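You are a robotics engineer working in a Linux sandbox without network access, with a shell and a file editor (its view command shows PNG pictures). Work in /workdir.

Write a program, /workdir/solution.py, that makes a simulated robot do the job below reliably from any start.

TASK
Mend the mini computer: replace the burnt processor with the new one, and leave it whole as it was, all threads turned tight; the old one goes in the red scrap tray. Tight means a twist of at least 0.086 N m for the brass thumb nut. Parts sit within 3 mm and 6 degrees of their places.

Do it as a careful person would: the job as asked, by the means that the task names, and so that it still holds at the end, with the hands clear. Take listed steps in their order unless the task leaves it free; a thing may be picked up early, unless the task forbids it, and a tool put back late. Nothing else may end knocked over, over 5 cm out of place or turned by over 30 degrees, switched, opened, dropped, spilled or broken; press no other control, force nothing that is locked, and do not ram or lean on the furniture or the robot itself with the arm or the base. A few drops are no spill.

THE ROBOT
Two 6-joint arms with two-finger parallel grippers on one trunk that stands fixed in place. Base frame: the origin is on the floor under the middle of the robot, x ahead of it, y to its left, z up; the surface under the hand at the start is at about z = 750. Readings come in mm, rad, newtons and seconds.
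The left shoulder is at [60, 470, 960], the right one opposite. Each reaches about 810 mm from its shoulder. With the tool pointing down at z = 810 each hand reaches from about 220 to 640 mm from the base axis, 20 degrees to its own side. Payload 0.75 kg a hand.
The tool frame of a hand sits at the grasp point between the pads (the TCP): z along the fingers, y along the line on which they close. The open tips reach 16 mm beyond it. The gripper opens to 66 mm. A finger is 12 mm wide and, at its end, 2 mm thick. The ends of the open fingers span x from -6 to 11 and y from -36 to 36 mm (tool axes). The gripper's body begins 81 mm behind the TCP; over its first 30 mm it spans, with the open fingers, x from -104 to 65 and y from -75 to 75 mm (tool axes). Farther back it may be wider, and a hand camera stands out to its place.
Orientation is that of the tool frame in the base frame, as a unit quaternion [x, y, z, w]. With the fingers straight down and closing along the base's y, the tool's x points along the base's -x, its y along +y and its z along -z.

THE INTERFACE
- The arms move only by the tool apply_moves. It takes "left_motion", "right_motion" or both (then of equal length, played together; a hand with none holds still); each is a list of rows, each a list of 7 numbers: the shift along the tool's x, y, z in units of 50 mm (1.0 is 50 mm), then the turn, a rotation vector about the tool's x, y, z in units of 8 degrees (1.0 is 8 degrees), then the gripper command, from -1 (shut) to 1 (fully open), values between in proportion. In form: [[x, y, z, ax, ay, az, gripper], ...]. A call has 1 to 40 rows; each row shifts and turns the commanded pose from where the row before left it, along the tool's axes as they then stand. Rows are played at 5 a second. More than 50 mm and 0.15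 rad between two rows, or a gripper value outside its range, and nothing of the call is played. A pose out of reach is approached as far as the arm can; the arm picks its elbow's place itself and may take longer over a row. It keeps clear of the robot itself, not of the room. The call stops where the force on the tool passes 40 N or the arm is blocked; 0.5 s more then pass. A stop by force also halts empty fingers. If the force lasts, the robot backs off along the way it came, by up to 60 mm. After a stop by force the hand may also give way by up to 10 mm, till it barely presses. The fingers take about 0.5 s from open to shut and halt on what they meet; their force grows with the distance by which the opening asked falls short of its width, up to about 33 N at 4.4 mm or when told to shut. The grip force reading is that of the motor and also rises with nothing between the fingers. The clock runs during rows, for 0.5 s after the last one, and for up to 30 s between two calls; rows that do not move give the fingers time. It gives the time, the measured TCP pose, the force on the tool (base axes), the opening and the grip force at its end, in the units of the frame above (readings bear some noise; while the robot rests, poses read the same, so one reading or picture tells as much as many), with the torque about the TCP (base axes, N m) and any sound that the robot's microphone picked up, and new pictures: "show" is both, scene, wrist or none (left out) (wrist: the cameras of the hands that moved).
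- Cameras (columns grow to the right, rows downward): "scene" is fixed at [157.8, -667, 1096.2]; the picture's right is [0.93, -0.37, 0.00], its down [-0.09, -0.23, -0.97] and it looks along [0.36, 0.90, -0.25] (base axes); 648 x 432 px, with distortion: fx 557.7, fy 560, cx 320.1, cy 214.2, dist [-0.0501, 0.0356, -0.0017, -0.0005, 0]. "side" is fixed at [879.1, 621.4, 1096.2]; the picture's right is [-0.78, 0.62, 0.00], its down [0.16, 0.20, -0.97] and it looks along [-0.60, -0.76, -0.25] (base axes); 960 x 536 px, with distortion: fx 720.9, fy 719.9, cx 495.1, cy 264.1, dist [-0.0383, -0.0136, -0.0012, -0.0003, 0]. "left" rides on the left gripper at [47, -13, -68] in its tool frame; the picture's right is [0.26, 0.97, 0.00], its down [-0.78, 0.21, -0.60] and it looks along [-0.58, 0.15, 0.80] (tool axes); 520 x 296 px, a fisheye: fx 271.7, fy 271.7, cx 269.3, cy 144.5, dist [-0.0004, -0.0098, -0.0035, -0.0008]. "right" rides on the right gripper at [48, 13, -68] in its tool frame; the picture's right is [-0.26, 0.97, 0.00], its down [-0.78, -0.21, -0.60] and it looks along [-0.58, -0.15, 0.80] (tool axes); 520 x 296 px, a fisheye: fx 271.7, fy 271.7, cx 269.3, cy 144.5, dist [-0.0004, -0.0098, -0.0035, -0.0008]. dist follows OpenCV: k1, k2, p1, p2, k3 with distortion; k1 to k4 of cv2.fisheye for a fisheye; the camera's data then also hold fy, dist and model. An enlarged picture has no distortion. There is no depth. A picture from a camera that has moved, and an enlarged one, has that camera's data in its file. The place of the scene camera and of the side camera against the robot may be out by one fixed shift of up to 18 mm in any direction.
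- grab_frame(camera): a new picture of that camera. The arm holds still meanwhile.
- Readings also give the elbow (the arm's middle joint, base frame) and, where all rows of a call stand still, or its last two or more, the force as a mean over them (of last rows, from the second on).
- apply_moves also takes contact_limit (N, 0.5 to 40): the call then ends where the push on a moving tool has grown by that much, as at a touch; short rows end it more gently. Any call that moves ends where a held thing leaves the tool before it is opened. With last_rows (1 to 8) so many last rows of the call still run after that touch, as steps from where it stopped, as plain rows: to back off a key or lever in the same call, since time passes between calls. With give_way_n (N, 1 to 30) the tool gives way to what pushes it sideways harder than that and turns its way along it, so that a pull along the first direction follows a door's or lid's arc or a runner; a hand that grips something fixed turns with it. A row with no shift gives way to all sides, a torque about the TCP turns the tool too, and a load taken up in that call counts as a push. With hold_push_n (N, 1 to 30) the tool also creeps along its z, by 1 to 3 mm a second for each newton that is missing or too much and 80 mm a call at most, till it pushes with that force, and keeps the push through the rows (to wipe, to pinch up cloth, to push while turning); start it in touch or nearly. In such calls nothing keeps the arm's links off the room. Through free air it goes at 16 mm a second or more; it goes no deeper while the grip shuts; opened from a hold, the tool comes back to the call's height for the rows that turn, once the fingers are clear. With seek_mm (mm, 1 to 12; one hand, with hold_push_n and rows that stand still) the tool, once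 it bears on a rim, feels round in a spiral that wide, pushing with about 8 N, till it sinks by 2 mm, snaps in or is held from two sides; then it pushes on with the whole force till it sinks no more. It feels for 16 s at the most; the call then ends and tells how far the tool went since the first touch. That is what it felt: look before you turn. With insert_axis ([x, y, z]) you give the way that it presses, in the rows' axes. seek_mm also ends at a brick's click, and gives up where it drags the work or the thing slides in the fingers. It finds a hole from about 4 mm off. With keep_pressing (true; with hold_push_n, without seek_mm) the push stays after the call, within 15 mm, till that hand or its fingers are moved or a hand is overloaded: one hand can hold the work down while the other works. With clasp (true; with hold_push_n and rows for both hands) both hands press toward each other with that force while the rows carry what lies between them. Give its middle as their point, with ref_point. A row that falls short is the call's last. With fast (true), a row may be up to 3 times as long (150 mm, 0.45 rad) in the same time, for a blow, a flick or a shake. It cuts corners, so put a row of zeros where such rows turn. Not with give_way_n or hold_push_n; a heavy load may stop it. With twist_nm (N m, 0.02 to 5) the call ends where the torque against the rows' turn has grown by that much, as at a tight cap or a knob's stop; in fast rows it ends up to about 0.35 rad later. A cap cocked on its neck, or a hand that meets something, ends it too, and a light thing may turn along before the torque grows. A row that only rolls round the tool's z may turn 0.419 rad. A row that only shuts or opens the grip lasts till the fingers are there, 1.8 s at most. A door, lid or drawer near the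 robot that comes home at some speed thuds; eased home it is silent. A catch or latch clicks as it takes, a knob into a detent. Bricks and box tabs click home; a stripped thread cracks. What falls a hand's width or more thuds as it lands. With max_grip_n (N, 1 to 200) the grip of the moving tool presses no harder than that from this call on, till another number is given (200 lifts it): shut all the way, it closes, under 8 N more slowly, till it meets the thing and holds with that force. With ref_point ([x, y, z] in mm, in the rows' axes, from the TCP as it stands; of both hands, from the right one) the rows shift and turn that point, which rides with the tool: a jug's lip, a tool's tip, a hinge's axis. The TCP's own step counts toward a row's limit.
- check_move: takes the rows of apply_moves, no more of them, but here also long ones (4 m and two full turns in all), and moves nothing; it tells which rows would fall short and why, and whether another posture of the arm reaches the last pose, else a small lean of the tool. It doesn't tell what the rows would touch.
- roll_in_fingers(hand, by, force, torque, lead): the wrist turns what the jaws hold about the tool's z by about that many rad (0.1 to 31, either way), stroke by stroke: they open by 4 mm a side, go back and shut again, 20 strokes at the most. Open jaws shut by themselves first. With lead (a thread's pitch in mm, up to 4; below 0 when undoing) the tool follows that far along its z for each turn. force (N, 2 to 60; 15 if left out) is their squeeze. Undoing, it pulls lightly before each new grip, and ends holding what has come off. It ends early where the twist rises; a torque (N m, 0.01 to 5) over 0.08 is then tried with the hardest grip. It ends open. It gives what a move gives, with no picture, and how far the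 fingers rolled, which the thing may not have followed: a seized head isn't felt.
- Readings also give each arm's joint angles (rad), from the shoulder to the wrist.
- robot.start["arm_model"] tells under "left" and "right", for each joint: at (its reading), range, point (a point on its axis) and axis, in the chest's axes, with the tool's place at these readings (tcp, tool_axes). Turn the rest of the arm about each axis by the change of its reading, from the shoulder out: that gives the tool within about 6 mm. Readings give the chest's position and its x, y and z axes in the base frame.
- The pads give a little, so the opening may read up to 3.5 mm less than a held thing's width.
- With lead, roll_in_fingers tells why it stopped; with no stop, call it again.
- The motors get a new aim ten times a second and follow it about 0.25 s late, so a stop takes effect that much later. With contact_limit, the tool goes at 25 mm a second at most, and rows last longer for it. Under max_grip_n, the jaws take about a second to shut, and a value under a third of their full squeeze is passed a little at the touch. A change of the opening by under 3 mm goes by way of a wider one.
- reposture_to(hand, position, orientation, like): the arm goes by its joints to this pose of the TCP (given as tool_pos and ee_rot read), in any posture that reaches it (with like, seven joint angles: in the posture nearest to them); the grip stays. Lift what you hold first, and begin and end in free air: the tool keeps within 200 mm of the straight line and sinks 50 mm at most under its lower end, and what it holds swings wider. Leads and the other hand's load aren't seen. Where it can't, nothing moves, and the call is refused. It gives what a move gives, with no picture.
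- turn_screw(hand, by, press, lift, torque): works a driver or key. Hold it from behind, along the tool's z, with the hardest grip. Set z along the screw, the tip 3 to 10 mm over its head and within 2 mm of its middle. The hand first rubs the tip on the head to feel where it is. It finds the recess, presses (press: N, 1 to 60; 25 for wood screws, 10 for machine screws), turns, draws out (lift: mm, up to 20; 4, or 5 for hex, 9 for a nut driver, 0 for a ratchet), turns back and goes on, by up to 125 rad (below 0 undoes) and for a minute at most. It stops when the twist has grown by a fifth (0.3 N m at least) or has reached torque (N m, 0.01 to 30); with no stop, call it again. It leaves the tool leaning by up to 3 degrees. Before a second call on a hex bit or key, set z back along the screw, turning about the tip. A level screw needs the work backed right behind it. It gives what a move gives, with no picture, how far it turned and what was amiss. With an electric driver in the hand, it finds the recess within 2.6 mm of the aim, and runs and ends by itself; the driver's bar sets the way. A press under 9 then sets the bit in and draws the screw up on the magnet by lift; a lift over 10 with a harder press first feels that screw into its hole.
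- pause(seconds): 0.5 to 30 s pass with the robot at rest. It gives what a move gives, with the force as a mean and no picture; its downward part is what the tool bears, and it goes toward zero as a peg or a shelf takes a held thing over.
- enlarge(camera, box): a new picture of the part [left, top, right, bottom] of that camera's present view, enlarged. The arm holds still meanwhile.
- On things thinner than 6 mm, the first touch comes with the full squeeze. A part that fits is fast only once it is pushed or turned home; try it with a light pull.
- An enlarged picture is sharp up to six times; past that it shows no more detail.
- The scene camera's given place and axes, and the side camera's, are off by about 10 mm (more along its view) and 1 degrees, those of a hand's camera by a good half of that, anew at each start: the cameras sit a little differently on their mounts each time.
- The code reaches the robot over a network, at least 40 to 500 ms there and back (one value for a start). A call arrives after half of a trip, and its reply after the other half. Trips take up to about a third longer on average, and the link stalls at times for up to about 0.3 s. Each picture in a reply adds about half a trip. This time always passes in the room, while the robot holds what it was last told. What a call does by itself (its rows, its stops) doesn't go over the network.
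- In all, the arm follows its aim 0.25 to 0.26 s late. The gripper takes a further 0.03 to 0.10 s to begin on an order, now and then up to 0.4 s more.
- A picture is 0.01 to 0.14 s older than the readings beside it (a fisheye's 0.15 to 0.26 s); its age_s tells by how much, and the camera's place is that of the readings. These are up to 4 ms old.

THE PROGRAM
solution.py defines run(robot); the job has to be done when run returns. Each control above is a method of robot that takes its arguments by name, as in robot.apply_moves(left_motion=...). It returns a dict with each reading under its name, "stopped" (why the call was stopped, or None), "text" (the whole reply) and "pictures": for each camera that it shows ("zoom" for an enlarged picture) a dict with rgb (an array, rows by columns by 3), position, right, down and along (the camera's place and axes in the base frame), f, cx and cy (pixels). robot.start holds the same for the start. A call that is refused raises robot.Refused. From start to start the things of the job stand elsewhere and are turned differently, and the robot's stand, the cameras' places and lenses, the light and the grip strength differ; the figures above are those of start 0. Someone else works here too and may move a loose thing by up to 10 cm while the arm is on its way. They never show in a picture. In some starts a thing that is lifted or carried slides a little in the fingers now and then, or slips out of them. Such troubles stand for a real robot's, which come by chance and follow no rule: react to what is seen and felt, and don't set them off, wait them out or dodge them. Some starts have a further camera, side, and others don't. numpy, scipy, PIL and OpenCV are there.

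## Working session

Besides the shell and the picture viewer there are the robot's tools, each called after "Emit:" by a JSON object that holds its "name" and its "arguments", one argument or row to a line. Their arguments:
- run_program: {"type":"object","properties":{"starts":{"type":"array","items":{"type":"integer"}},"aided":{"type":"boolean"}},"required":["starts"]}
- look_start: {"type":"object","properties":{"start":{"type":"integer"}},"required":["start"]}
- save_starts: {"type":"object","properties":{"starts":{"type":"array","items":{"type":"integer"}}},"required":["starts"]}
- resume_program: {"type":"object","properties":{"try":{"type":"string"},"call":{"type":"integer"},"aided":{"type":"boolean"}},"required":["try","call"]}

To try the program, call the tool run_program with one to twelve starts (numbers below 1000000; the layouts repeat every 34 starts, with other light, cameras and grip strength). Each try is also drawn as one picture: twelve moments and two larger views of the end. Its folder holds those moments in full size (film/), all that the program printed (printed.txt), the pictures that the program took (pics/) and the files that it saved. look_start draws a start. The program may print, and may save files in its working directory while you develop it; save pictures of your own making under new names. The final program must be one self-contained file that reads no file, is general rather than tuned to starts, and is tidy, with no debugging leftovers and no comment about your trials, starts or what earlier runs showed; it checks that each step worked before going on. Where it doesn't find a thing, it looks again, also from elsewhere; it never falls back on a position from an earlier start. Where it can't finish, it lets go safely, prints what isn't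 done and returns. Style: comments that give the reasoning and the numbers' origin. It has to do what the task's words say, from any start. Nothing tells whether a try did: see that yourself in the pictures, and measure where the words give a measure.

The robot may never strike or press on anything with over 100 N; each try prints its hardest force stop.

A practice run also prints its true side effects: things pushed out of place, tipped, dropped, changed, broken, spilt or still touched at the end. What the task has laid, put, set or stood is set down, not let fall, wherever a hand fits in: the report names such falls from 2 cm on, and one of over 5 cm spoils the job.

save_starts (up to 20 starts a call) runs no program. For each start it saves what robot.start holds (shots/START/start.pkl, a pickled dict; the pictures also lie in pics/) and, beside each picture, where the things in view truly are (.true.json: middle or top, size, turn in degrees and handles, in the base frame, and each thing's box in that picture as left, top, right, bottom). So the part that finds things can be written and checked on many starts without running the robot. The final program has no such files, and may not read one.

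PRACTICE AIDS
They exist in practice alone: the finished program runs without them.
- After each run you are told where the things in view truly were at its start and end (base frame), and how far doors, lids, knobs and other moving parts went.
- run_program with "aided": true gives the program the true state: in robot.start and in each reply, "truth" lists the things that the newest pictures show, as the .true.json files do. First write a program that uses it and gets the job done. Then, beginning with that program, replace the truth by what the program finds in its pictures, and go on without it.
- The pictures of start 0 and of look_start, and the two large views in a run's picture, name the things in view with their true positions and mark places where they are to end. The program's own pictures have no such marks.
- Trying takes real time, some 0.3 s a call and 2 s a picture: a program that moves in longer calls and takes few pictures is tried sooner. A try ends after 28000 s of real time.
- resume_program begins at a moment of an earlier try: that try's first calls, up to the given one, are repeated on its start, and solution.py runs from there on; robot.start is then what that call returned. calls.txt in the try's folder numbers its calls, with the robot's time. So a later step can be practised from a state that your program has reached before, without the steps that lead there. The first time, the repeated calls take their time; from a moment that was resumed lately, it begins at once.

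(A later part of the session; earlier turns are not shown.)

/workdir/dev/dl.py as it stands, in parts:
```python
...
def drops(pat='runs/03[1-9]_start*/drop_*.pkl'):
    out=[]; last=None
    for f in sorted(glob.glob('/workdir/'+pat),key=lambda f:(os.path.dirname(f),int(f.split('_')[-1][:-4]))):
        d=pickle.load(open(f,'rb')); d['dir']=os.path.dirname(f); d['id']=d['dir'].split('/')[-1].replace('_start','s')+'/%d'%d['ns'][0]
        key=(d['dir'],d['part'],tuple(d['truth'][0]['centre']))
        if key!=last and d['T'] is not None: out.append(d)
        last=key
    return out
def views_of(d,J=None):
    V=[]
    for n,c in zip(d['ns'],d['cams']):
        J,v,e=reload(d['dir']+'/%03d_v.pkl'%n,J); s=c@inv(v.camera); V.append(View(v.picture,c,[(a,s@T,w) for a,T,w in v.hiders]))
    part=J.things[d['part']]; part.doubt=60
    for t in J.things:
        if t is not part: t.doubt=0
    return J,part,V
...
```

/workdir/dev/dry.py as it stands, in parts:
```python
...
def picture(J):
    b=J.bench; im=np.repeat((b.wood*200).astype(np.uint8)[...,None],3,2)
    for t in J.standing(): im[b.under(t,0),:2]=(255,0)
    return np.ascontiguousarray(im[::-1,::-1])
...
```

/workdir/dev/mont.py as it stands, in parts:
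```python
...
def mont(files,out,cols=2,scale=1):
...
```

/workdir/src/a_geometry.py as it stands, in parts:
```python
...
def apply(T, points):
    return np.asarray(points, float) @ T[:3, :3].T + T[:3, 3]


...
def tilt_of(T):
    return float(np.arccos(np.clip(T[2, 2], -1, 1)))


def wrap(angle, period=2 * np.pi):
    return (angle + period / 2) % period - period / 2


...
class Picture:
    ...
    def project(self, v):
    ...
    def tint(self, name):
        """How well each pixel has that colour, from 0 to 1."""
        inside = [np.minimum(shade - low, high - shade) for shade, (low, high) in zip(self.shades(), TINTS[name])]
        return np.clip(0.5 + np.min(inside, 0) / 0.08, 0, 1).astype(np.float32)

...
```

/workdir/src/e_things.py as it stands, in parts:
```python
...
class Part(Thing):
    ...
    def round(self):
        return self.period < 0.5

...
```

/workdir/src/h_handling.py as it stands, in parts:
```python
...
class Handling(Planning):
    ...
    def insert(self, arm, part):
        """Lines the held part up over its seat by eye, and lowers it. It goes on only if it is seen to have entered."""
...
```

```bash
cd /workdir; cat dev/drops.py dev/dl.py dev/dry.py dev/ed.py dev/build.py dev/v.py dev/mont.py; cat solution.py
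```

```text
"""dev: induced drops, and a truth-seeded seek that saves labelled views"""
from x import *
import v as V
NAMES={'the fan bracket':'fan bracket','a thumb nut':'nut','the clamp bar':'clamp bar','the heat sink':'heat sink','the burnt processor':'burnt','the new processor':'new','the chip rest':'chip rest'}
def true_of(J,part):
    R=J.robot; c=[t for t in R.truth if t['name']=='opened mini computer']
    if c: J.tc=c[0]
    ts=[t for t in R.truth if NAMES[part.name] in t['name'] and 'centre' in t and 'tilt' in t]
    yaw=J.tc['yaw']*DEG; yaw+=np.pi*round(wrap(yaw_of(J.computer.T)-yaw)/np.pi)
    M=level(J.computer.T)@inv(flat(*J.tc['centre'][:2],750,yaw))
    if part.round:
        o=[n for n in J.nuts if n is not part][0]; ts=[t for t in ts if np.linalg.norm(apply(M,t['centre'])-o.middle)>10]
    return (ts[0],M) if ts else (None,M)
def label(J,part,views):
    t,M=true_of(J,part); log('TRUTH',t and {k:t[k] for k in('name','centre','yaw','tilt')})
    if t is None: return None
    fits=[]; hv=[J.behind(v,part) for v in views]
    for az in np.arange(0,6.28,np.pi/8 if t['tilt']>2 else 9):
        R=turn(t['tilt']*DEG*np.array([np.cos(az),np.sin(az),0])); x=R[:,0]
        R=R@turn((0,0,t['yaw']*DEG-np.arctan2(x[1],x[0])))
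        T=M@pose(t['centre'],R)@pose((0,0,-part.size[2]/2))
        fits.append(refine(hv,part.shape,T,T,spread(3,(5,5,3)),3))
    f=max(fits,key=lambda f:f.score); f=refine(hv,part.shape,f.T,f.T,spread(2,4),1.5)
    log('LABEL %.2f/%d'%(f.score,f.count),brief(inv(J.computer.T)@f.T),'tilt %.0f'%(tilt_of(f.T)/DEG)); return f.T
def true_seek(J,arm,part):
    part.put(part.T); part.doubt=60; last=part.T; p=np.r_[part.middle[:2],J.bench.height+20]; views=[]; ns=[]; seen=[]
    def look(p,d,s):
        views.append(J.steady_view(arm,p,d,s*DEG)); ns.append(J.robot.n); t,M=true_of(J,part)
        if t: seen.append((t,M))
    for s in(-45,0,45): look(p,250,s)
    for q in polygon(*p[:2],150,5):
        if seen: break
        try: look(np.r_[q,p[2]],300,0)
        except Trouble: pass
    if not seen: raise Trouble('not in truth')
    p=apply(seen[-1][1],seen[-1][0]['centre'])
    for s in(40,-40): look(p,150+part.size[0]/2,s)
    T=label(J,part,views[-2:])
    pickle.dump(dict(part=J.things.index(part),ns=ns,T=T,last=last,cams=[v.camera for v in views],truth=seen[-1],computer=J.computer.T),open('drop_%03d.pkl'%ns[0],'wb'))
    if T is None: raise Trouble('not in truth')
    flush.__globals__['PEND'][0][2].append((part.shape,T))
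    over=np.all(np.abs(apply(inv(J.computer.T),apply(T,(0,0,part.size[2]/2)))[:2])<CASE/2+5)
    if part.period>1 and not part.round:
        T=min((T@flat(0,0,0,a) for a in np.arange(0,6.28,part.period)),key=lambda X:abs(wrap(yaw_of(X)-yaw_of(J.computer.T))))
    part.put(T,J.computer if over else None)
class Dropper:
    """opens the fingers in a random row of a carry"""
    def __init__(s,J,seed):
        s.J=J; s.rng=np.random.default_rng(seed); s.left=0; s.rate=1/7; s.near=120; run=Arm.run
        def hooked(arm,rows,**k):
            load=J.load(arm)
            if not(load and s.left>0 and arm.opening==0 and len(rows)>2 and load is not J.rest and 'twist_nm' not in k and not s.busy()): return run(arm,rows,**k)
            T=arm.T
            for i,r in enumerate(rows[:-1]):
                T=nudge(T,np.r_[np.array(r[:3])*50,np.array(r[3:6])*8*DEG]); P=T@load.local; d=np.linalg.norm(P[:2,3]-J.computer.T[:2,3])
                off=np.linalg.norm(P[:2,3]-J.seat_of(load)[:2,3]); high=P[2,3]-J.seat_of(load)[2,3]
                w=(0.25*(high>load.catch-3) if off<6 else 2.0 if d<s.near else 0.6*load.round)*(P[2,3]>J.bench.height+15)
                if s.rng.random()<s.rate*w:
                    g=2*min(arm.gap+7,66)/66-1; rows=rows[:i]+[x[:6]+[g] for x in rows[i:i+3]]+[[0]*6+[g]]
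                    run(arm,rows[:40]); arm.run=lambda *a,**k:run(arm,*a,**k); arm.lose_aim()
                    try: arm.run([arm.row()])
                    finally: del arm.run
                    s.left-=1; log('DROP',load.name,'at',(inv(J.computer.T)@P)[:3,3].round(),'gap',arm.gap); return 'dropped on purpose'
            return run(arm,rows,**k)
        Arm.run=hooked
    def busy(s): return any(f.name in('comes_off',) for f in traceback.extract_stack())
def campaign(robot,plan,minutes=45,truth=True):
    if truth: Repair.seek=true_seek
    t0=time.time(); J=drive(robot,0,2); D=Dropper(J,int(abs(robot.start['left_tool_pos'][0])*10)); out=[]
    c=[t for t in J.robot.truth or [] if t['name']=='opened mini computer']
    J.tc=c[0] if c else None
    try:
        for step,part,n in plan(J):
            if time.time()-t0>minutes*60: break
            log('=== step',step.__name__,brief(part),'call',J.robot.n,'t',J.robot.t); D.left=n
            ok=J.attempt(loud(step),part); out.append('%s:%s%d%s'%(step.__name__[:3],brief(part)[:6],n-D.left,'' if ok else 'FAILED'))
            if not ok: break
    except Exception: print(traceback.format_exc().split('\n')[-2]); log(traceback.format_exc())
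    flush(); print(*out,'sim',J.robot.t,'MB',__import__('resource').getrusage(0).ru_maxrss//1024)
from x import *
def drops(pat='runs/03[1-9]_start*/drop_*.pkl'):
    out=[]; last=None
    for f in sorted(glob.glob('/workdir/'+pat),key=lambda f:(os.path.dirname(f),int(f.split('_')[-1][:-4]))):
        d=pickle.load(open(f,'rb')); d['dir']=os.path.dirname(f); d['id']=d['dir'].split('/')[-1].replace('_start','s')+'/%d'%d['ns'][0]
        key=(d['dir'],d['part'],tuple(d['truth'][0]['centre']))
        if key!=last and d['T'] is not None: out.append(d)
        last=key
    return out
def views_of(d,J=None):
    V=[]
    for n,c in zip(d['ns'],d['cams']):
        J,v,e=reload(d['dir']+'/%03d_v.pkl'%n,J); s=c@inv(v.camera); V.append(View(v.picture,c,[(a,s@T,w) for a,T,w in v.hiders]))
    part=J.things[d['part']]; part.doubt=60
    for t in J.things:
        if t is not part: t.doubt=0
    return J,part,V
def crop(v,T,part,size=150,Ts=()):
    c=v.picture.project(apply(inv(v.camera)@T,(0,0,part.size[2]/2))); r=int(max(40,.75*max(part.size[0],40)*v.picture.f[0]/np.linalg.norm(T[:3,3]-v.camera[:3,3])))
    im=draw(v.picture,[(part.shape,inv(v.camera)@X) for X in Ts]) if Ts else v.picture.rgb
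    return cv2.resize(cv2.getRectSubPix(im,(2*r,2*r),(float(c[0]),float(c[1]))),(size,size),interpolation=cv2.INTER_AREA)
"""offline dry run of the planning with an ideal robot and no pictures"""
import sys; sys.path.insert(0,'/workdir/dev')
from v import *
import v as V, time, traceback
from reach import truth
class Rb:
    start=pickle.load(open('/workdir/shots/0/start.pkl','rb')); Refused=KeyError
def follow(a,path,**k):
    a.q=a.aim=path[-1].copy(); a.far=max(getattr(a,'far',0),a.distance(a.T[:3,3])); return None
Arm.follow=follow; Arm.run=lambda a,*x,**k:None
Arm.bear_down=lambda a,g:(a.move(g),0)[1]
class Dry(Repair):
    def see(s,*a): return True
    def view(s,*a): return None
    def spot(s,*a): return True
    def behind(s,*a): return None
    def calibrate(s,arm,*a,**k):
        for d,sw,p in ((290,0,0),(230,50,10),(230,-55,-12),(180,0,-15),(170,-10,12)): s.gaze(arm,s.computer.middle,d,sw*DEG,p*DEG)
    def marked_corner(s,*a): return 0
    def unscrew(s,arm,nut): s.around_nut(arm,nut); nut.put(nut.T,arm); arm.opening=0; arm.move(raised(arm.T,24))
    def screw_down(s,arm,nut,n): nut.put(s.seat_of(nut),s.computer)
    def ease_off(s,*a): pass
    def take(s,arm,part): arm.gap=part.size[1]-.5; super().take(arm,part)
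    def insert(s,arm,part):
        m=arm.move
        def mv(*a,**k): m(*a,**k); arm.clicks+=1
        arm.move=mv; super().insert(arm,part); del arm.move
        part.put(s.seat_of(part,part.stops) if not part.round else part.T,arm)
    def slide(s,goal):
        s.left.gap=3; a=s.computer.T; super().slide(goal); b=s.computer.T
        s.notes.append('slide %d/%d'%(np.linalg.norm((b-a)[:2,3]),wrap(yaw_of(b)-yaw_of(a))/DEG))
    def homing(s,*a):
        p=super().homing(*a); s.notes.append('rest back %d'%s.astray(s.rest,*place_of(p))); return p
    def hand_over(s,*a):
        p=super().hand_over(*a); s.notes.append('over %d %d'%(s.left.distance(p[:3,3]),s.right.distance(p[:3,3]))); return p
def build(i,rng=None):
    T=truth(i); J=Dry(Rb); J.notes=[]; b=J.bench; b.note=lambda *a,**k:None
    def at(n,z=750): return flat(*T[n]['centre'][:2],z,T[n]['yaw']*DEG)
    J.computer.put(at('opened mini computer')); J.rest.put(at('chip rest')); J.tray.put(at('red scrap tray'))
    cx,cy=(713,188) if i==31 else (T['red scrap tray']['centre'][0]+198,T['red scrap tray']['centre'][1]+298)
    if 'microfibre cloth' in T: cx,cy=T['microfibre cloth']['centre'][:2]
    edge=cx-378; w=(b.x>edge)&(b.y>cy-560)&(b.y<cy+640)
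    w&=~((b.x>cx-103)&(abs(b.y-cy)<155)); w&=~((b.x>cx-120)&(abs(b.y-cy-305)<160)); w&=~((b.x>cx-55)&(abs(b.y-cy+273)<88)); w&=b.x<cx
    b.wood=w.astype(np.float32); b.beyond=b.x<edge
    if rng is not None:
        t=[J.computer,J.rest,J.tray][rng.integers(3)]
        for _ in range(200):
            a=rng.uniform(0,7); P=pose(np.r_[np.cos(a),np.sin(a),0]*rng.uniform(50,100))@t.T
            if b.room([(o,10) for o in J.standing(t,J.new)])(apply(P,t.box())).min()>4: t.put(P); break
        J.notes.append('moved '+t.name[4:])
    J.ready={J.left}; J.computer.home=J.computer.T; J.rest.home=J.rest.T; J.withdraw(J.right)
    return J
def go(i,rng=None,show=False):
    J=build(i,rng); t=time.time(); res='ok'
    try:
        for k,(name,step,*a) in enumerate(J.mending()+J.tidying()):
            if k: step(*a)
            if k==1: J.notes.append('studs %d'%J.stud_reach(*J.computer.T[:2,3],yaw_of(J.computer.T))[0])
            if k==8: J.snap=picture(J)
    except Exception as e: res='FAIL %s: %s'%(name,e if isinstance(e,Trouble) else traceback.format_exc()); J.snap=picture(J)
    print(i,res,J.notes,'%.0fs'%(time.time()-t),flush=True); return J
def picture(J):
    b=J.bench; im=np.repeat((b.wood*200).astype(np.uint8)[...,None],3,2)
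    for t in J.standing(): im[b.under(t,0),:2]=(255,0)
    return np.ascontiguousarray(im[::-1,::-1])
if __name__=='__main__':
    seed=int(sys.argv[1]); I=[int(x) for x in sys.argv[2:]] or range(34)
    ims=[go(i,np.random.default_rng(seed*100+i) if seed else None).snap for i in I]
    mont(ims,'/tmp/m.png',4,1)
def sub(f,a,b,n=1):
    f='/workdir/'+(f if '/' in f else __import__('glob').glob('/workdir/src/'+f+'_*.py')[0][9:])
    s=open(f).read(); assert s.count(a)>=1,(f,a); assert n==0 or s.count(a)==n,(f,a,s.count(a)); open(f,'w').write(s.replace(a,b))
def cut(f,start,end,new):
    f=__import__('glob').glob('/workdir/src/'+f+'_*.py')[0]; s=open(f).read(); assert s.count(start)==1,(start,s.count(start)); i=s.index(start); j=s.index(end,i) if end else len(s)
    open(f,'w').write(s[:i]+new+s[j:])
import glob,sys
s=''.join(open(f).read() for f in sorted(glob.glob('/workdir/src/[a-y]_*.py')))
open(sys.argv[1] if len(sys.argv)>1 else '/workdir/solution.py','w').write(s)
import sys,glob,pickle; sys.path.insert(0,'/workdir/dev')
for f in sorted(glob.glob('/workdir/src/[a-y]_*.py')): exec(compile(open(f).read(),f,'exec'),globals())
from mont import mont
def draw(pic,items,hid=(),scale=1,col=None):
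    im=cv2.resize(pic.rgb,None,fx=scale,fy=scale,interpolation=cv2.INTER_CUBIC)
    cols=[(255,0,0),(0,255,255),(255,255,0),(255,0,255),(0,255,0),(255,128,0)]
    for k,(sh,T) in enumerate(items):
        P,t,st=sh.edges(inv(T)[:3,3]); V=apply(T,P); ok=np.ones(len(P),bool)
        for s2,T2 in list(items)+list(hid): ok&=~s2.hides(inv(T2)[:3,3],apply(inv(T2),V))
        u=pic.project(V); ok&=pic.holds(u,0)
        for p in (u[ok]+.5)*scale-.5: cv2.circle(im,(int(p[0]*16+.5),int(p[1]*16+.5)),int(16*.6),col or cols[k%6],-1,cv2.LINE_AA,4)
    return im
def rect(pic,T,z,x,y,res,grid=10):
    X,Y=np.meshgrid(np.arange(x[0],x[1],res),np.arange(y[1],y[0],-res))
    u=pic.project(apply(T,np.stack([X,Y,0*X+z],-1))); im=pic.sample(u,pic.rgb); im[~pic.holds(u,0)]=0
    if grid:
        o=im.copy()
        for g in range(int(np.ceil(x[0]/grid))*grid,int(x[1]),grid):
            c=round((g-x[0])/res); cv2.line(o,(c,0),(c,o.shape[0]),(255,255,0),1); cv2.putText(im,str(g),(c+1,10),0,.35,(255,255,0)); cv2.putText(o,str(g),(c+1,10),0,.35,(255,255,0))
        for g in range(int(np.ceil(y[0]/grid))*grid,int(y[1]),grid):
            c=round((y[1]-g)/res); cv2.line(o,(0,c),(o.shape[1],c),(255,255,0),1); cv2.putText(im,str(g),(0,c-1),0,.35,(255,255,0)); cv2.putText(o,str(g),(0,c-1),0,.35,(255,255,0))
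        im=cv2.addWeighted(im,.7,o,.3,0)
    return im
def pnp(pic,P,u,T0):
    from scipy.optimize import least_squares
    r=least_squares(lambda s:(pic.project(apply(nudge(T0,s),P))-u).ravel(),np.zeros(6),x_scale=[1,1,1,.01,.01,.01])
    return nudge(T0,r.x),np.abs(r.fun).max()
def rd(r,h): return pose(r[h+'_tool_pos'],Rotation.from_quat(r[h+'_ee_rot']).as_matrix())
np.set_printoptions(precision=2,suppress=True,linewidth=200)
import sys
from PIL import Image
def mont(files,out,cols=2,scale=1):
    ims=[Image.open(f).convert('RGB') if isinstance(f,str) else Image.fromarray(f) for f in files]
    ims=[i.resize((int(i.width*scale),int(i.height*scale)),Image.LANCZOS) for i in ims]
    w=max(i.width for i in ims); rows=[ims[k:k+cols] for k in range(0,len(ims),cols)]
    H=[max(i.height for i in r) for r in rows]
    M=Image.new('RGB',(w*cols,sum(H))); y=0
    for r,h in zip(rows,H):
        for k,i in enumerate(r): M.paste(i,(k*w,y))
        y+=h
    M.save(out)
if __name__=='__main__':
    mont(sys.argv[3:],'/tmp/m.png',int(sys.argv[1]),float(sys.argv[2]))
import sys; sys.path.insert(0,'/workdir/dev')
from drops import *
def plan(J):
    o,i=J.take_out,J.put_in
    return [(o,J.bracket,1),(i,J.bracket,1),(o,J.bracket,0),(o,J.nuts[0],2),(o,J.nuts[1],2),(o,J.bar,2),(o,J.sink,2),(J.note_corner,J.old,0),(o,J.old,2),(i,J.new,1),(i,J.sink,1),(i,J.bar,1),(i,J.nuts[0],1),(i,J.nuts[1],1)]
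def run(robot): campaign(robot,plan,48)
```

```bash
cd /workdir; cat > /tmp/a.py <<'E'
import sys; sys.path.insert(0,'/workdir/dev')
from dl import *
D=drops(); print(len(D))
from collections import Counter
print(Counter(d['part'] for d in D))
for d in D:
    T=inv(d['computer'])@d['T']; L=inv(d['computer'])@d['last']
    print(d['id'][3:],d['part'],T[:3,3].round(),'tilt %.0f'%(tilt_of(T)/DEG),'up',d['T'][2,:3].round(1),'moved %.0f'%np.linalg.norm((T-L)[:2,3]),'fall %.0f'%(L-T)[2,3],'dyaw %.0f'%(wrap(np.arctan2(T[1,0],T[0,0])-np.arctan2(L[1,0],L[0,0]),np.pi)/DEG)) if d['part'] in(1,5) or np.linalg.norm((T-L)[:2,3])>35 else None
E
python /tmp/a.py
```

```text
98
Counter({1: 25, 3: 20, 2: 19, 4: 13, 5: 10, 6: 8, 7: 3})
s13/57 1 [-5. -2. 63.] tilt 0 up [-0.  0.  1.] moved 72 fall 22 dyaw -21
s13/101 1 [-42.  41.  39.] tilt 36 up [-0.  -0.6  0.8] moved 54 fall 37 dyaw -1
s13/198 1 [-39.  37.  41.] tilt 42 up [ 0.  -0.7  0.7] moved 79 fall 47 dyaw -39
s19/99 1 [-0.  1. 57.] tilt 1 up [ 0. -0.  1.] moved 0 fall 16 dyaw -0
s19/146 1 [-86.  85.  14.] tilt 30 up [ 0.  -0.5  0.9] moved 97 fall 74 dyaw 10
s21/57 1 [-0. -0. 57.] tilt 0 up [ 0. -0.  1.] moved 4 fall 10 dyaw -0
s21/98 1 [-40.  38.  40.] tilt 37 up [ 0.  -0.6  0.8] moved 49 fall 44 dyaw -5
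s26/56 1 [ 0.  0. 58.] tilt 0 up [-0. -0.  1.] moved 66 fall 29 dyaw -16
s26/98 1 [45. 32. 34.] tilt 69 up [ 0.5 -0.8  0.4] moved 57 fall 46 dyaw 3
s27/64 1 [-123.  -67.    6.] tilt 11 up [0.2 0.  1. ] moved 114 fall 77 dyaw -21
s27/90 1 [-136.  -95.    1.] tilt 0 up [-0.  0.  1.] moved 34 fall 25 dyaw -13
s27/289 2 [-66. -50.  19.] tilt 38 up [-0.6 -0.3  0.8] moved 46 fall 69 dyaw 53
s27/453 3 [53. 27. 17.] tilt 9 up [0.  0.2 1. ] moved 40 fall 73 dyaw -25
s27/578 5 [-0. -0. 25.] tilt 1 up [0. 0. 1.] moved 1 fall 16 dyaw -0
s27/604 5 [ 2.  5. 25.] tilt 2 up [0. 0. 1.] moved 96 fall 63 dyaw 1
s27/674 6 [-4. -4. 23.] tilt 1 up [ 0. -0.  1.] moved 45 fall 64 dyaw -20
s27/725 7 [-62.   1.  27.] tilt 115 up [-0.6 -0.7 -0.4] moved 59 fall 6 dyaw 33
s3/52 1 [-38. -39.  41.] tilt 39 up [0.  0.6 0.8] moved 7 fall 63 dyaw 10
s3/97 1 [-84. -88.  14.] tilt 28 up [-0.   0.5  0.9] moved 120 fall 61 dyaw 2
s3/254 2 [-38. -58.  21.] tilt 55 up [0.8 0.  0.6] moved 35 fall 68 dyaw 79
s31/66 1 [-143.   73.   -1.] tilt 0 up [-0.  0.  1.] moved 86 fall 1 dyaw -0
s31/95 1 [-108.   60.   13.] tilt 27 up [ 0.  -0.5  0.9] moved 60 fall 74 dyaw 50
s31/389 3 [23. 19. 57.] tilt 88 up [ 0.3 -0.9  0. ] moved 56 fall 22 dyaw -75
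s31/485 5 [-0. -0. 25.] tilt 1 up [ 0. -0.  1.] moved 2 fall 16 dyaw -0
s31/511 5 [ 0. -0. 25.] tilt 1 up [ 0. -0.  1.] moved 67 fall 63 dyaw -20
s31/556 6 [ 3.  5. 23.] tilt 3 up [ 0. -0.  1.] moved 77 fall 62 dyaw -19
s31/582 6 [-0.  0. 20.] tilt 4 up [-0.  -0.1  1. ] moved 69 fall 64 dyaw -19
s31/629 7 [  3. 115.  -0.] tilt 6 up [-0.   0.1  1. ] moved 96 fall 89 dyaw -8
s31/708 5 [-170.   53.    9.] tilt 14 up [-0.2  0.1  1. ] moved 173 fall 76 dyaw 38
s4/58 1 [-0.  1. 57.] tilt 1 up [ 0. -0.  1.] moved 2 fall 11 dyaw -0
s5/48 1 [-0. -0. 57.] tilt 0 up [0. 0. 1.] moved 1 fall 10 dyaw 0
s5/93 1 [-77.  10.  73.] tilt 8 up [0.  0.2 1. ] moved 72 fall 7 dyaw 18
s5/242 2 [-68. -19.  21.] tilt 49 up [ 0.  -0.8  0.6] moved 41 fall 68 dyaw -82
s5/394 3 [47. 45. 20.] tilt 45 up [-0.4  0.6  0.7] moved 58 fall 69 dyaw -38
s5/498 4 [  2. -20.  53.] tilt 168 up [ 0.   0.2 -1. ] moved 51 fall 35 dyaw 84
s5/588 4 [ -6. -96.   6.] tilt 167 up [ 0.   0.2 -1. ] moved 89 fall 55 dyaw -35
s6/52 1 [-3. -3. 63.] tilt 1 up [ 0. -0.  1.] moved 83 fall 21 dyaw -22
s6/96 1 [-166.  -11.    3.] tilt 7 up [0.1 0.  1. ] moved 120 fall 85 dyaw 24
s6/570 5 [ 1. -0. 25.] tilt 0 up [0. 0. 1.] moved 8 fall 62 dyaw -4
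s6/595 5 [ 1. 19. 28.] tilt 6 up [0.  0.1 1. ] moved 66 fall 62 dyaw -6
s6/640 6 [-2. -3. 23.] tilt 0 up [-0.  0.  1.] moved 84 fall 62 dyaw -2
s6/733 5 [-113.  -68.   15.] tilt 21 up [ 0.3 -0.2  0.9] moved 54 fall 69 dyaw 10
s6/802 4 [-125.   71.   -1.] tilt 1 up [0. 0. 1.] moved 144 fall 80 dyaw -78
s6/966 3 [-117. -104.    0.] tilt 10 up [-0.1 -0.1  1. ] moved 95 fall 84 dyaw 6
s8/94 1 [-19.  40.  40.] tilt 38 up [-0.  -0.6  0.8] moved 84 fall 46 dyaw -30
s8/146 1 [-53.  42.  51.] tilt 61 up [-0.3 -0.8  0.5] moved 64 fall 26 dyaw 26
s9/49 1 [-69.  14.  72.] tilt 20 up [0.1 0.3 0.9] moved 68 fall 14 dyaw -26
s9/94 1 [-105.   48.   14.] tilt 26 up [ 0.1 -0.4  0.9] moved 98 fall 71 dyaw 79
s9/114 1 [-205.   40.    1.] tilt 1 up [0. 0. 1.] moved 100 fall 13 dyaw -8
s9/502 4 [ 0.  0. 48.] tilt 5 up [0.  0.1 1. ] moved 57 fall 41 dyaw -15
s9/571 5 [ 1.  0. 25.] tilt 1 up [0. 0. 1.] moved 58 fall 64 dyaw -12
s9/616 6 [ 5.  7. 23.] tilt 1 up [ 0. -0.  1.] moved 49 fall 66 dyaw -17
s9/686 7 [-84. 100.  -0.] tilt 5 up [-0.1 -0.   1. ] moved 109 fall 95 dyaw 8
s9/768 5 [ 6. 20. 28.] tilt 6 up [0.1 0.  1. ] moved 21 fall 17 dyaw -1
s9/830 4 [-124.   30.   -0.] tilt 7 up [ 0.  -0.1  1. ] moved 87 fall 88 dyaw 78
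```

```bash
cd /workdir; grep -l "left the tool" runs/02[4-9]*/log.txt runs/03*/log.txt | while read f; do echo == $f; grep -n "left the tool" $f | grep '##' | cut -c1-230; done | head -60
```

```text
== runs/028_start3/log.txt
192:## 130 apply_moves {} ['stopped in row 3 (left hand): the held thing left the tool; the commanded pose is now the measured one']
== runs/028_start31/log.txt
215:## 139 apply_moves {} ['stopped in row 3 (left hand): the held thing left the tool; the commanded pose is now the measured one']
== runs/028_start4/log.txt
223:## 148 apply_moves {} ['stopped in row 1 (left hand): the held thing left the tool; the commanded pose is now the measured one']
== runs/029_start19/log.txt
108:  ## 58 apply_moves {} ['stopped in row 21 (left hand): the held thing left the tool; the commanded pose is now the measured one']
469:  ## 308 apply_moves {} ['stopped in row 16 (left hand): the held thing left the tool; the commanded pose is now the measured one']
705:  ## 478 apply_moves {} ['stopped in row 3 (left hand): the held thing left the tool; the commanded pose is now the measured one']
740:  ## 503 apply_moves {} ['stopped in row 3 (left hand): the held thing left the tool; the commanded pose is now the measured one']
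770:  ## 523 apply_moves {} ['stopped in row 3 (left hand): the held thing left the tool; the commanded pose is now the measured one']
== runs/029_start31/log.txt
307:  ## 204 apply_moves {} ['stopped in row 5 (left hand): the held thing left the tool; the commanded pose is now the measured one']
== runs/029_start45/log.txt
733:  ## 527 apply_moves {} ['stopped in row 3 (left hand): the held thing left the tool; the commanded pose is now the measured one']
== runs/029_start8/log.txt
121:  ## 65 apply_moves {} ['stopped in row 6 (left hand): the held thing left the tool; the commanded pose is now the measured one']
== runs/030_start33/log.txt
235:## 169 apply_moves {} ['stopped in row 3 (left hand): the held thing left the tool; the commanded pose is now the measured one']
450:## 371 apply_moves {} ['stopped in row 3 (left hand): the held thing left the tool; the commanded pose is now the measured one']
== runs/030_start4/log.txt
411:## 334 apply_moves {} ['stopped in row 3 (left hand): the held thing left the tool; the commanded pose is now the measured one']
== runs/030_start5/log.txt
291:## 242 apply_moves {} ['stopped in row 4 (left hand): the held thing left the tool; the commanded pose is now the measured one']
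374:## 315 apply_moves {} ['stopped in row 3 (left hand): the held thing left the tool; the commanded pose is now the measured one']
414:## 353 apply_moves {} ['stopped in row 3 (left hand): the held thing left the tool; the commanded pose is now the measured one']
== runs/031_start13/log.txt
308:   ## 190 apply_moves {} ['stopped in row 9 (left hand): the held thing left the tool; the commanded pose is now the measured one']
== runs/031_start19/log.txt
461:  ## 300 apply_moves {} ['stopped in row 8 (left hand): the held thing left the tool; the commanded pose is now the measured one']
646:  ## 427 apply_moves {} ['stopped in row 9 (left hand): the held thing left the tool; the commanded pose is now the measured one']
== runs/031_start27/log.txt
135:   ## 82 apply_moves {} ['stopped in row 5 (left hand): the held thing left the tool; the commanded pose is now the measured one']
374:  ## 254 apply_moves {} ['stopped in row 8 (left hand): the held thing left the tool; the commanded pose is now the measured one']
598:  ## 416 apply_moves {} ['stopped in row 6 (left hand): the held thing left the tool; the commanded pose is now the measured one']
== runs/031_start3/log.txt
90:   ## 44 apply_moves {} ['stopped in row 6 (left hand): the held thing left the tool; the commanded pose is now the measured one']
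== runs/031_start6/log.txt
887:   ## 587 apply_moves {} ['stopped in row 8 (left hand): the held thing left the tool; the commanded pose is now the measured one']
1466:  ## 983 apply_moves {} ['stopped in row 1 (left hand): the held thing left the tool; the commanded pose is now the measured one']
== runs/031_start9/log.txt
622:  ## 423 apply_moves {} ['stopped in row 15 (left hand): the held thing left the tool; the commanded pose is now the measured one']
1429:  ## 954 apply_moves {'twist_nm': 0.13} ['stopped in row 7 (left hand): the held thing left the tool; the commanded pose is now the measured one']
```

```bash
cd /workdir; sed -n 440,475p runs/031_start19/log.txt | cut -c1-200; echo ......; sed -n 355,380p runs/031_start27/log.txt | cut -c1-200; echo .....; sed -n 1412,1436p runs/031_start9/log.txt | cut -c1-200; echo ....; sed -n 455,472p runs/029_start19/log.txt | cut -c1-200
```

```text
    285 move [397.4 124.9 889.8]@-4 err [-0.2  0.   0.3] [-0.1 -0.2  0.2] F [1.7, -1.4, 4.7]
    286 fit computer 0.92/1043  [-0.2 -0.  -0.6] [-0.2  0.  -0. ] at [416.9  89.8 747.8]@-74 0.3s
    287 move [394.2 138.6 889.8]@-84 err [ 0.6 -0.4 -1. ] [-0.1 -0.  -0. ] F [11.6, -13.7, -1.4]
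    288 fit computer 0.89/1215  [-0.4 -0.8 -0.9] [0.  0.1 0.1] at [416.1  89.7 747.5]@-74 0.5s
    TRUTH {'name': 'brass thumb nut', 'centre': [405.0, 142.0, 813.0], 'yaw': -132.0, 'tilt': 0}
    LABEL 0.86/280 [-45.4   0.4  57.2]@-58 tilt 3
 > 288 t400 unscrew L nut0
  289 move [403.9 135.  855.2]@-42 err [-0.8 -0.2 -0. ] [-0.3  0.1  0.1] F [1.5, -1.3, 4.3]
  290 fit computer 0.94/713  [-0.2  0.1 -0.4] [-0.1  0.2  0.1] at [417.   89.8 748. ]@-74 0.2s
  290 fit nut0 0.89/142  [ 0.1 -0.3 -0.4] [ 0.4 -0.6  0. ]  SEAT [0.4 0.1 3.8] tilt 0.7 yaw 0.0 0.1s
  291 move [405.2 133.5 836.6]@-42 err [-0.1 -1.5  0.6] [-0.2 -0.2  0.1] F [-9.6, 9.6, 1.7]
  292 fit computer 0.92/612  [ 0.4 -0.   0.3] [ 0.1  0.2 -0. ] at [417.   89.5 748.3]@-74 0.2s
  292 fit nut0 0.87/141  [-0.3 -0.3  0.6] [ 0.1 -0.3 -0. ]  SEAT [-0.1  0.2  4.4] tilt 0.3 yaw 0.0 0.1s
  293 move [404.9 133.3 826.4]@-42 err [ 0.9 -0.7  0.1] [ 0.1 -0.  -0.3] F [-0.1, 1.0, 3.7]
  294 roll 2.70 {} -> 2.704 [0.16, 0.28, 0.08] gap 27.9
  295 fit computer 0.77/410  [-1.  -0.6  0.3] [ 0.4 -0.1 -0.2] at [416.2  90.3 748.6]@-74 0.2s
  295 fit nut0 0.89/142  [-0.   0.4 -0.1] [ 0.2 -0.3  0. ]  SEAT [0.2 0.5 4.3] tilt 0.4 yaw 0.0 0.1s
  296 move [403.6 134.4 826.3]@161 err [1.7 0.6 0.5] [ 0.  -0.2  0. ] F [12.1, -11.5, -4.7]
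  297 move [403.6 134.4 826.3]@161 err [ 1.2 -0.8  1.5] [-0.2 -0.3  0. ] F [8.6, -9.2, -4.3]
  298 move [403.6 134.4 826.3]@161 err [-0.7 -0.6  0.9] [-0.2  0.2 -0.1] F [-2.3, 2.5, 3.0]
  299 grip 0 -> 16.4 33.4 moved [ 0.1  1.7 -0.5]
  ## 300 apply_moves {} ['stopped in row 8 (left hand): the held thing left the tool; the commanded pose is now the measured one']
  300 roll -2.70 {} -> 0.279 [0.11, 0.23, 0.04] gap 0.0
  TROUBLE the left arm was stopped: stopped in row 8 (left hand): the held thing left the tool; the commanded pose is now the measured one
 > 300 t416 recover nut0
  302 grip 8.0 -> 7.8 0.1 moved [-0.9 -2.   0. ]
  303 move [397.8 124.8 846.4]@-62 err [ 2.2  1.9 -8. ] [ 0.6  0.8 -0.2] F [1.1, -1.1, -7.6]
  > 303 t419 refind L computer
   304 move [365.6 115.2 930.2]@-47 err [-3.1 -1.6  0.8] [-0.  -0.4 -1. ] F [10.4, -12.9, -1.3]
   305 grip 66.0 -> 66.0 0.1 moved [-0.8  1.  -0.3]
   306 fit computer 0.91/1292  [-11.6  -0.5  -1.1] [0.1 0.2 4. ] at [412.6 101.4 747.5]@-70 0.5s
  > 306 t422 refind L nut0
   307 move [377.  151.2 887. ]@-44 err [ 3.7  0.3 -0.2] [ 0.1 -0.2  0.3] F [0.8, -1.1, 5.2]
   308 fit computer 0.93/1100  [0.3 1.5 0.3] [0.1 0.1 0.2] at [414.1 101.7 747.9]@-70 0.3s
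   308 fit nut0 0.89/143  [ 0.3  0.3 -0.6] [ 0.2 -0.9  0. ]  SEAT [0.6 0.4 3.6] tilt 0.9 yaw 0.0 0.0s
 > 308 t424 unscrew L nut0
......
    241 fit computer 0.89/681  [0.2 0.8 1. ] [ 0.2 -0.1  0.1] at [421.8 128.2 751.8]@-84 0.3s
    242 move [411.4 170.9 886.7]@-80 err [-2.2 -0.  -1.4] [ 0.   0.3 -0.1] F [11.6, -11.3, -3.3]
    243 fit computer 0.93/1083  [-1.1 -0.4 -0.8] [-0.2  0.3  0. ] at [420.4 129.3 749.9]@-84 0.3s
    TRUTH {'name': 'brass thumb nut', 'centre': [423.0, 182.0, 813.0], 'yaw': 55.0, 'tilt': 0}
    LABEL 0.86/252 [-46.3   2.   57.2]@138 tilt 9
 > 243 t395 unscrew L nut0
  244 move [411.  172.1 857. ]@-36 err [-0.6 -0.6  1. ] [-0.  -0.3 -0.1] F [8.1, -7.4, -3.5]
  245 fit computer 0.90/547  [0.2 0.1 0.6] [0.1 0.  0.1] at [421.1 128.2 751.3]@-84 0.3s
  245 fit nut0 0.89/143  [-1.1  0.5 -0.3] [3.4 6.4 0. ]  SEAT [0.1 1.  3.8] tilt 2.0 yaw 0.0 0.1s
  246 move [416.2 173.8 839.7]@-36 err [ 0.4  0.5 -0.3] [-0.  -0.2  0.2] F [-8.8, 7.7, 0.9]
  247 fit computer 0.89/497  [-0.6 -0.1 -0.8] [0.  0.2 0. ] at [420.9 128.8 750.6]@-84 0.3s
  247 fit nut0 0.92/141  [-0.4  0.4  0.1] [-0.2  0.8 -0. ]  SEAT [0.1 0.4 3.9] tilt 0.8 yaw 0.0 0.1s
  248 move [416.8 174.2 828.1]@-36 err [ 0.5 -0.6  1.4] [ 0.1 -0.1 -0.1] F [-8.2, 7.5, 2.4]
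  249 roll 2.70 {} -> 2.691 [-0.11, 0.0, 0.05] gap 27.9
  250 fit computer 0.81/291  [-1.1  0.3  0.4] [ 0.6  0.4 -0.1] at [421.1 129.9 750.9]@-84 0.2s
  250 fit nut0 0.88/141  [ 0.   0.4 -0.1] [ 0.7 -0.6  0. ]  SEAT [-0.2  0.1  3.8] tilt 1.0 yaw 0.0 0.1s
  251 move [415.5 175.3 828.6]@172 err [ 1.4 -1.1  1.3] [-0.1  0.1 -0.1] F [11.9, -9.0, -5.2]
  252 move [415.5 175.3 828.6]@172 err [ 0.2 -0.1 -0.5] [-0.   0.2 -0.1] F [11.0, -9.7, -4.2]
  253 grip 0 -> 16.6 32.6 moved [ 0.4 -0.5  0.2]
  ## 254 apply_moves {} ['stopped in row 8 (left hand): the held thing left the tool; the commanded pose is now the measured one']
  254 roll -2.70 {} -> 0.372 [0.07, 0.19, 0.03] gap 0.2
  TROUBLE the left arm was stopped: stopped in row 8 (left hand): the held thing left the tool; the commanded pose is now the measured one
 > 254 t412 recover nut0
  256 grip 8.2 -> 8.0 0.2 moved [0.5 0.1 0.7]
  257 move [417.1 183.4 848.9]@-56 err [-0.5  1.1 -8.8] [0.8 1.  0.1] F [0.9, -0.7, -7.4]
  > 257 t416 refind L computer
.....
  939 move [329.9 179.3 825.2]@109 err [-0.8  0.4 -0.9] [ 0.2  0.2 -0. ] F [-0.7, 1.0, 1.8]
  940 grip 0 -> 16.5 33.5 moved [0.3 0.3 0. ]
  941 roll 2.70 {'twist_nm': 0.13} -> 2.688 [-0.33, -0.18, -0.02] gap 16.4
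  942 grip 28 -> 28.2 0.1 moved [ 0.5  0.5 -0. ]
  943 roll -2.70 {} -> -2.709 [-0.01, 0.09, 0.0] gap 28.2
  944 fit computer 0.92/393  [-0.2 -1.   0.4] [ 0.2 -0.1  0.3] at [323.5 134.6 750. ]@-96 0.2s
  944 fit nut0 0.82/142  [ 0.1 -0.  -0.8] [0.2 0.1 0. ]  SEAT [0.6 0.6 1.3] tilt 0.2 yaw 0.0 0.1s
  945 move [328.5 179.8 824.7]@109 err [ 1.6  0.4 -0.1] [-0.1 -0.1  0.1] F [10.3, -10.1, -4.1]
  946 move [328.5 179.8 824.7]@109 err [ 0.9  1.  -0. ] [ 0.1 -0.3  0.1] F [8.1, -8.7, -6.4]
  947 move [328.5 179.8 824.7]@109 err [ 0.1  0.4 -0.1] [ 0.1  0.1 -0.2] F [-7.7, 7.9, 0.4]
  948 grip 0 -> 16.8 33.7 moved [ 0.1  0.1 -0. ]
  949 roll 2.70 {'twist_nm': 0.13} -> 2.672 [0.2, 0.2, 0.22] gap 15.8
  950 grip 28 -> 28.0 0.0 moved [ 0.  -0.5 -0. ]
  951 roll -2.70 {} -> -2.707 [-0.01, -0.01, -0.01] gap 28.0
  952 fit computer 0.90/406  [0.1 0.5 0.7] [ 0.6 -0.3 -0.2] at [324.  134.4 750.7]@-96 0.2s
  952 fit nut0 0.82/134  [-0.3  0.  -0.5] [ 0.6 -0.1  0. ]  SEAT [0.8 0.9 0.8] tilt 0.6 yaw 0.0 0.1s
  953 grip 0 -> 16.7 33.3 moved [ 0.4  0.3 -0. ]
  ## 954 apply_moves {'twist_nm': 0.13} ['stopped in row 7 (left hand): the held thing left the tool; the commanded pose is now the measured one']
  954 roll 2.70 {'twist_nm': 0.13} -> -1.021 [-0.13, -0.17, -0.04] gap 0.0
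  955 grip 28 -> 28.1 0.1 moved [-0.3 -0.3 -0. ]
  956 roll -2.70 {} -> -2.693 [-0.16, 0.04, -0.04] gap 28.5
  957 fit computer 0.85/431  [-4.6  0.4 -1. ] [ 0.4 -0.2  0.1] at [324.9 138.9 749.7]@-96 0.5s
  957 fit nut0 0.86/72  [ 0.2  0.1 -0.5] [ 0.2 -0.2  0. ]  SEAT [0.8 0.6 0.2] tilt 0.3 yaw 0.0 0.0s
  958 move [329.6 184.1 823.3]@107 err [ 1.8 -3.8  3.7] [-0.7  0.2  0.5] F [8.6, -9.3, -5.0]
  959 move [329.6 184.1 823.3]@107 err [ 0.9  0.2 -0.2] [-0.2 -0.2  0.2] F [2.6, -3.6, 3.4]
....
  300 fit computer 0.92/632  [ 1.6 -0.3  0.9] [-0.1  0.  -0.2] at [399.1  80.4 748.8]@-89 0.3s
  300 fit burnt processor 0.89/224  [-0.1 -0.4  1. ] [-0.  -0.3 -0.2]  SEAT [-0.2 -0.2  0.1] tilt 0.3 yaw 0.1 0.1s
  301 move [399.   77.9 794.3]@-89 err [1.7 0.4 1. ] [ 0.3 -0.2 -0. ] F [1.2, -2.7, 4.0]
  302 move [399.   77.9 794.3]@-89 err [ 0.2  0.3 -0.9] [ 0.   0.1 -0.1] F [5.9, -8.1, -6.1]
  303 fit computer 0.90/544  [ 0.5 -0.5 -0.2] [-0.1 -0.   0.1] at [398.6  79.9 748.6]@-89 0.8s
  303 fit burnt processor 0.86/229  [0.  0.1 0.1] [-0.5 -0.6 -0.2]  SEAT [-0.2 -0.1  0.2] tilt 0.8 yaw -0.0 0.2s
  304 move [398.7  77.4 783.3]@-89 err [1.5 2.  1.6] [ 0.2 -0.3  0. ] F [0.8, -2.2, 9.0]
  305 grip 0 -> 36.2 33.0 moved [ 0.4 -0.7  1.1]
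  306 move [400.5  78.7 795.4]@-89 err [-0.7  0.7 -2.3] [ 0.1  0.1 -0. ] F [2.5, -3.7, -7.5] gap 36.2
  307 fit burnt processor 0.77/210  [0.2 0.  0.1] [ 0.1 -0.5  0.2] hand [ -1.4   0.  -16.1] [ 0.1 -0.3  0.2] SEAT [-0.8  1.1  7.5] tilt 1.1 yaw 0.3 0.1s
 > 307 t472 set_down L burnt processor parking
  > 307 t472 parking L burnt processor
  < parking [424.  452.  748.7]@-3
  TRUE burnt processor [402.  88. 781.] -> [422. 439. 752.] -6.0 0
  ## 308 apply_moves {} ['stopped in row 16 (left hand): the held thing left the tool; the commanded pose is now the measured one']
  308 move [425.5 451.9 790.8]@-3 err [-2.  -2.3 -1.1] [-0.7 -0.3  0.2] F [0.0, -0.5, 1.0] gap 0.1
  TROUBLE the left arm was stopped: stopped in row 16 (left hand): the held thing left the tool; the commanded pose is now the measured one
 > 308 t477 recover burnt processor
```

```bash
cd /workdir; cat > /tmp/a.py <<'E'
import sys; sys.path.insert(0,'/workdir/dev')
from dl import *
D=drops(); ims=[]
for id in ['s13/101','s5/242','s31/708','s9/616']:
    d=[x for x in D if x['id'][3:]==id][0]
    J,part,V=views_of(d); v=V[0]; p=v.picture; print(p.rgb.shape,p.f)
    cols=dict(wood=(120,80,40),green=(0,160,0),blue=(0,0,255),yellow=(255,255,0),grey=(128,128,128),pale=(255,255,255),dark=(60,0,80))
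    im=np.zeros(p.rgb.shape,np.float32)
    for k,c in cols.items():
        t=p.tint(k)[...,None]; im=im*(1-t)+t*np.array(c)
    ims+=[p.rgb,im.astype(np.uint8)]
mont(ims,'/tmp/m.png',4,.55)
E
python /tmp/a.py
```

```text
(520, 520, 3) [369.1 369.1]
(520, 520, 3) [369.1 369.1]
(520, 520, 3) [369.1 369.1]
(520, 520, 3) [369.1 369.1]
```

View /tmp/m.png

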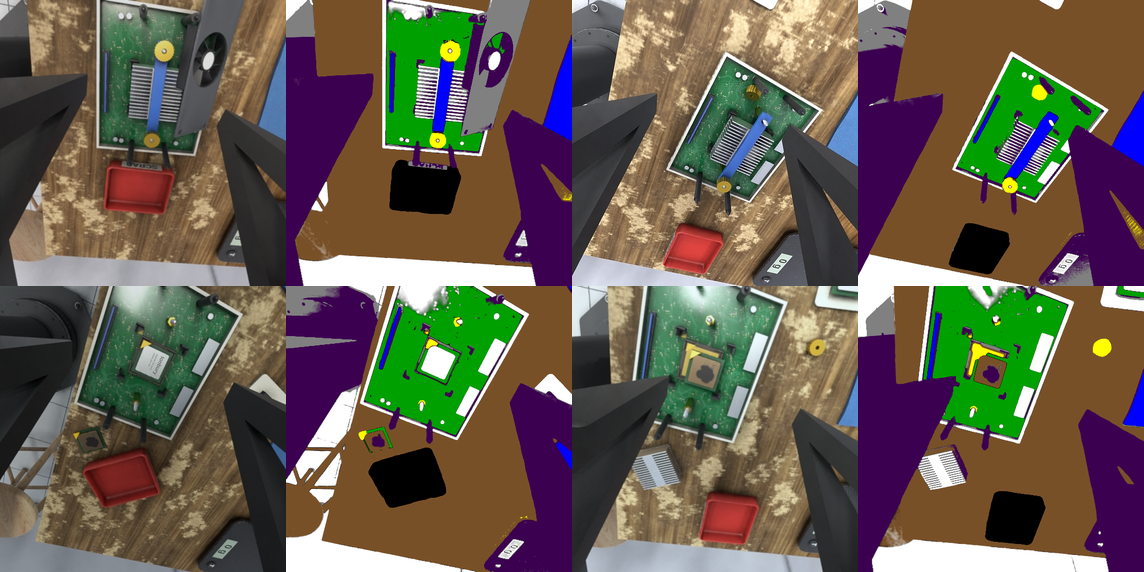

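```bash
cd /workdir; cat > /tmp/a.py <<'E'
import sys; sys.path.insert(0,'/workdir/dev')
from dl import *
D=[d for d in drops() if d['part'] in(2,3) and d['truth'][0]['tilt']>60]; ims=[]
for d in D:
    J,part,V=views_of(d); print(d['id'],d['truth'][0]['tilt'],(inv(d['computer'])@d['T'])[:3,3].round(),'%.0f'%(tilt_of(d['T'])/DEG))
    for v in V[-2:]:
        c=v.picture.project(apply(inv(v.camera)@d['T'],(0,0,6)))
        ims.append(cv2.resize(cv2.getRectSubPix(v.picture.rgb,(70,70),(float(c[0]),float(c[1]))),(175,175),interpolation=cv2.INTER_CUBIC))
mont(ims,'/tmp/m.png',6,1)
E
python /tmp/a.py
```

```text
031s19/332 180 [-58.  24.  28.] 178
031s19/501 180 [45. 27. 27.] 179
031s3/281 88 [-28. -46.  25.] 86
031s3/429 180 [ 60. -23.  28.] 176
031s3/454 180 [ 60. -19.  28.] 180
031s31/363 90 [24. 17. 56.] 89
031s31/389 90 [23. 19. 57.] 88
031s4/270 131 [-44. -54.  31.] 131
031s4/361 180 [51. 13. 28.] 178
031s4/386 180 [50. 13. 28.] 178
031s6/418 180 [ 13. -43.  28.] 180
031s9/237 180 [-68.  -4.  28.] 179
031s9/281 180 [-68.  -9.  28.] 178
```

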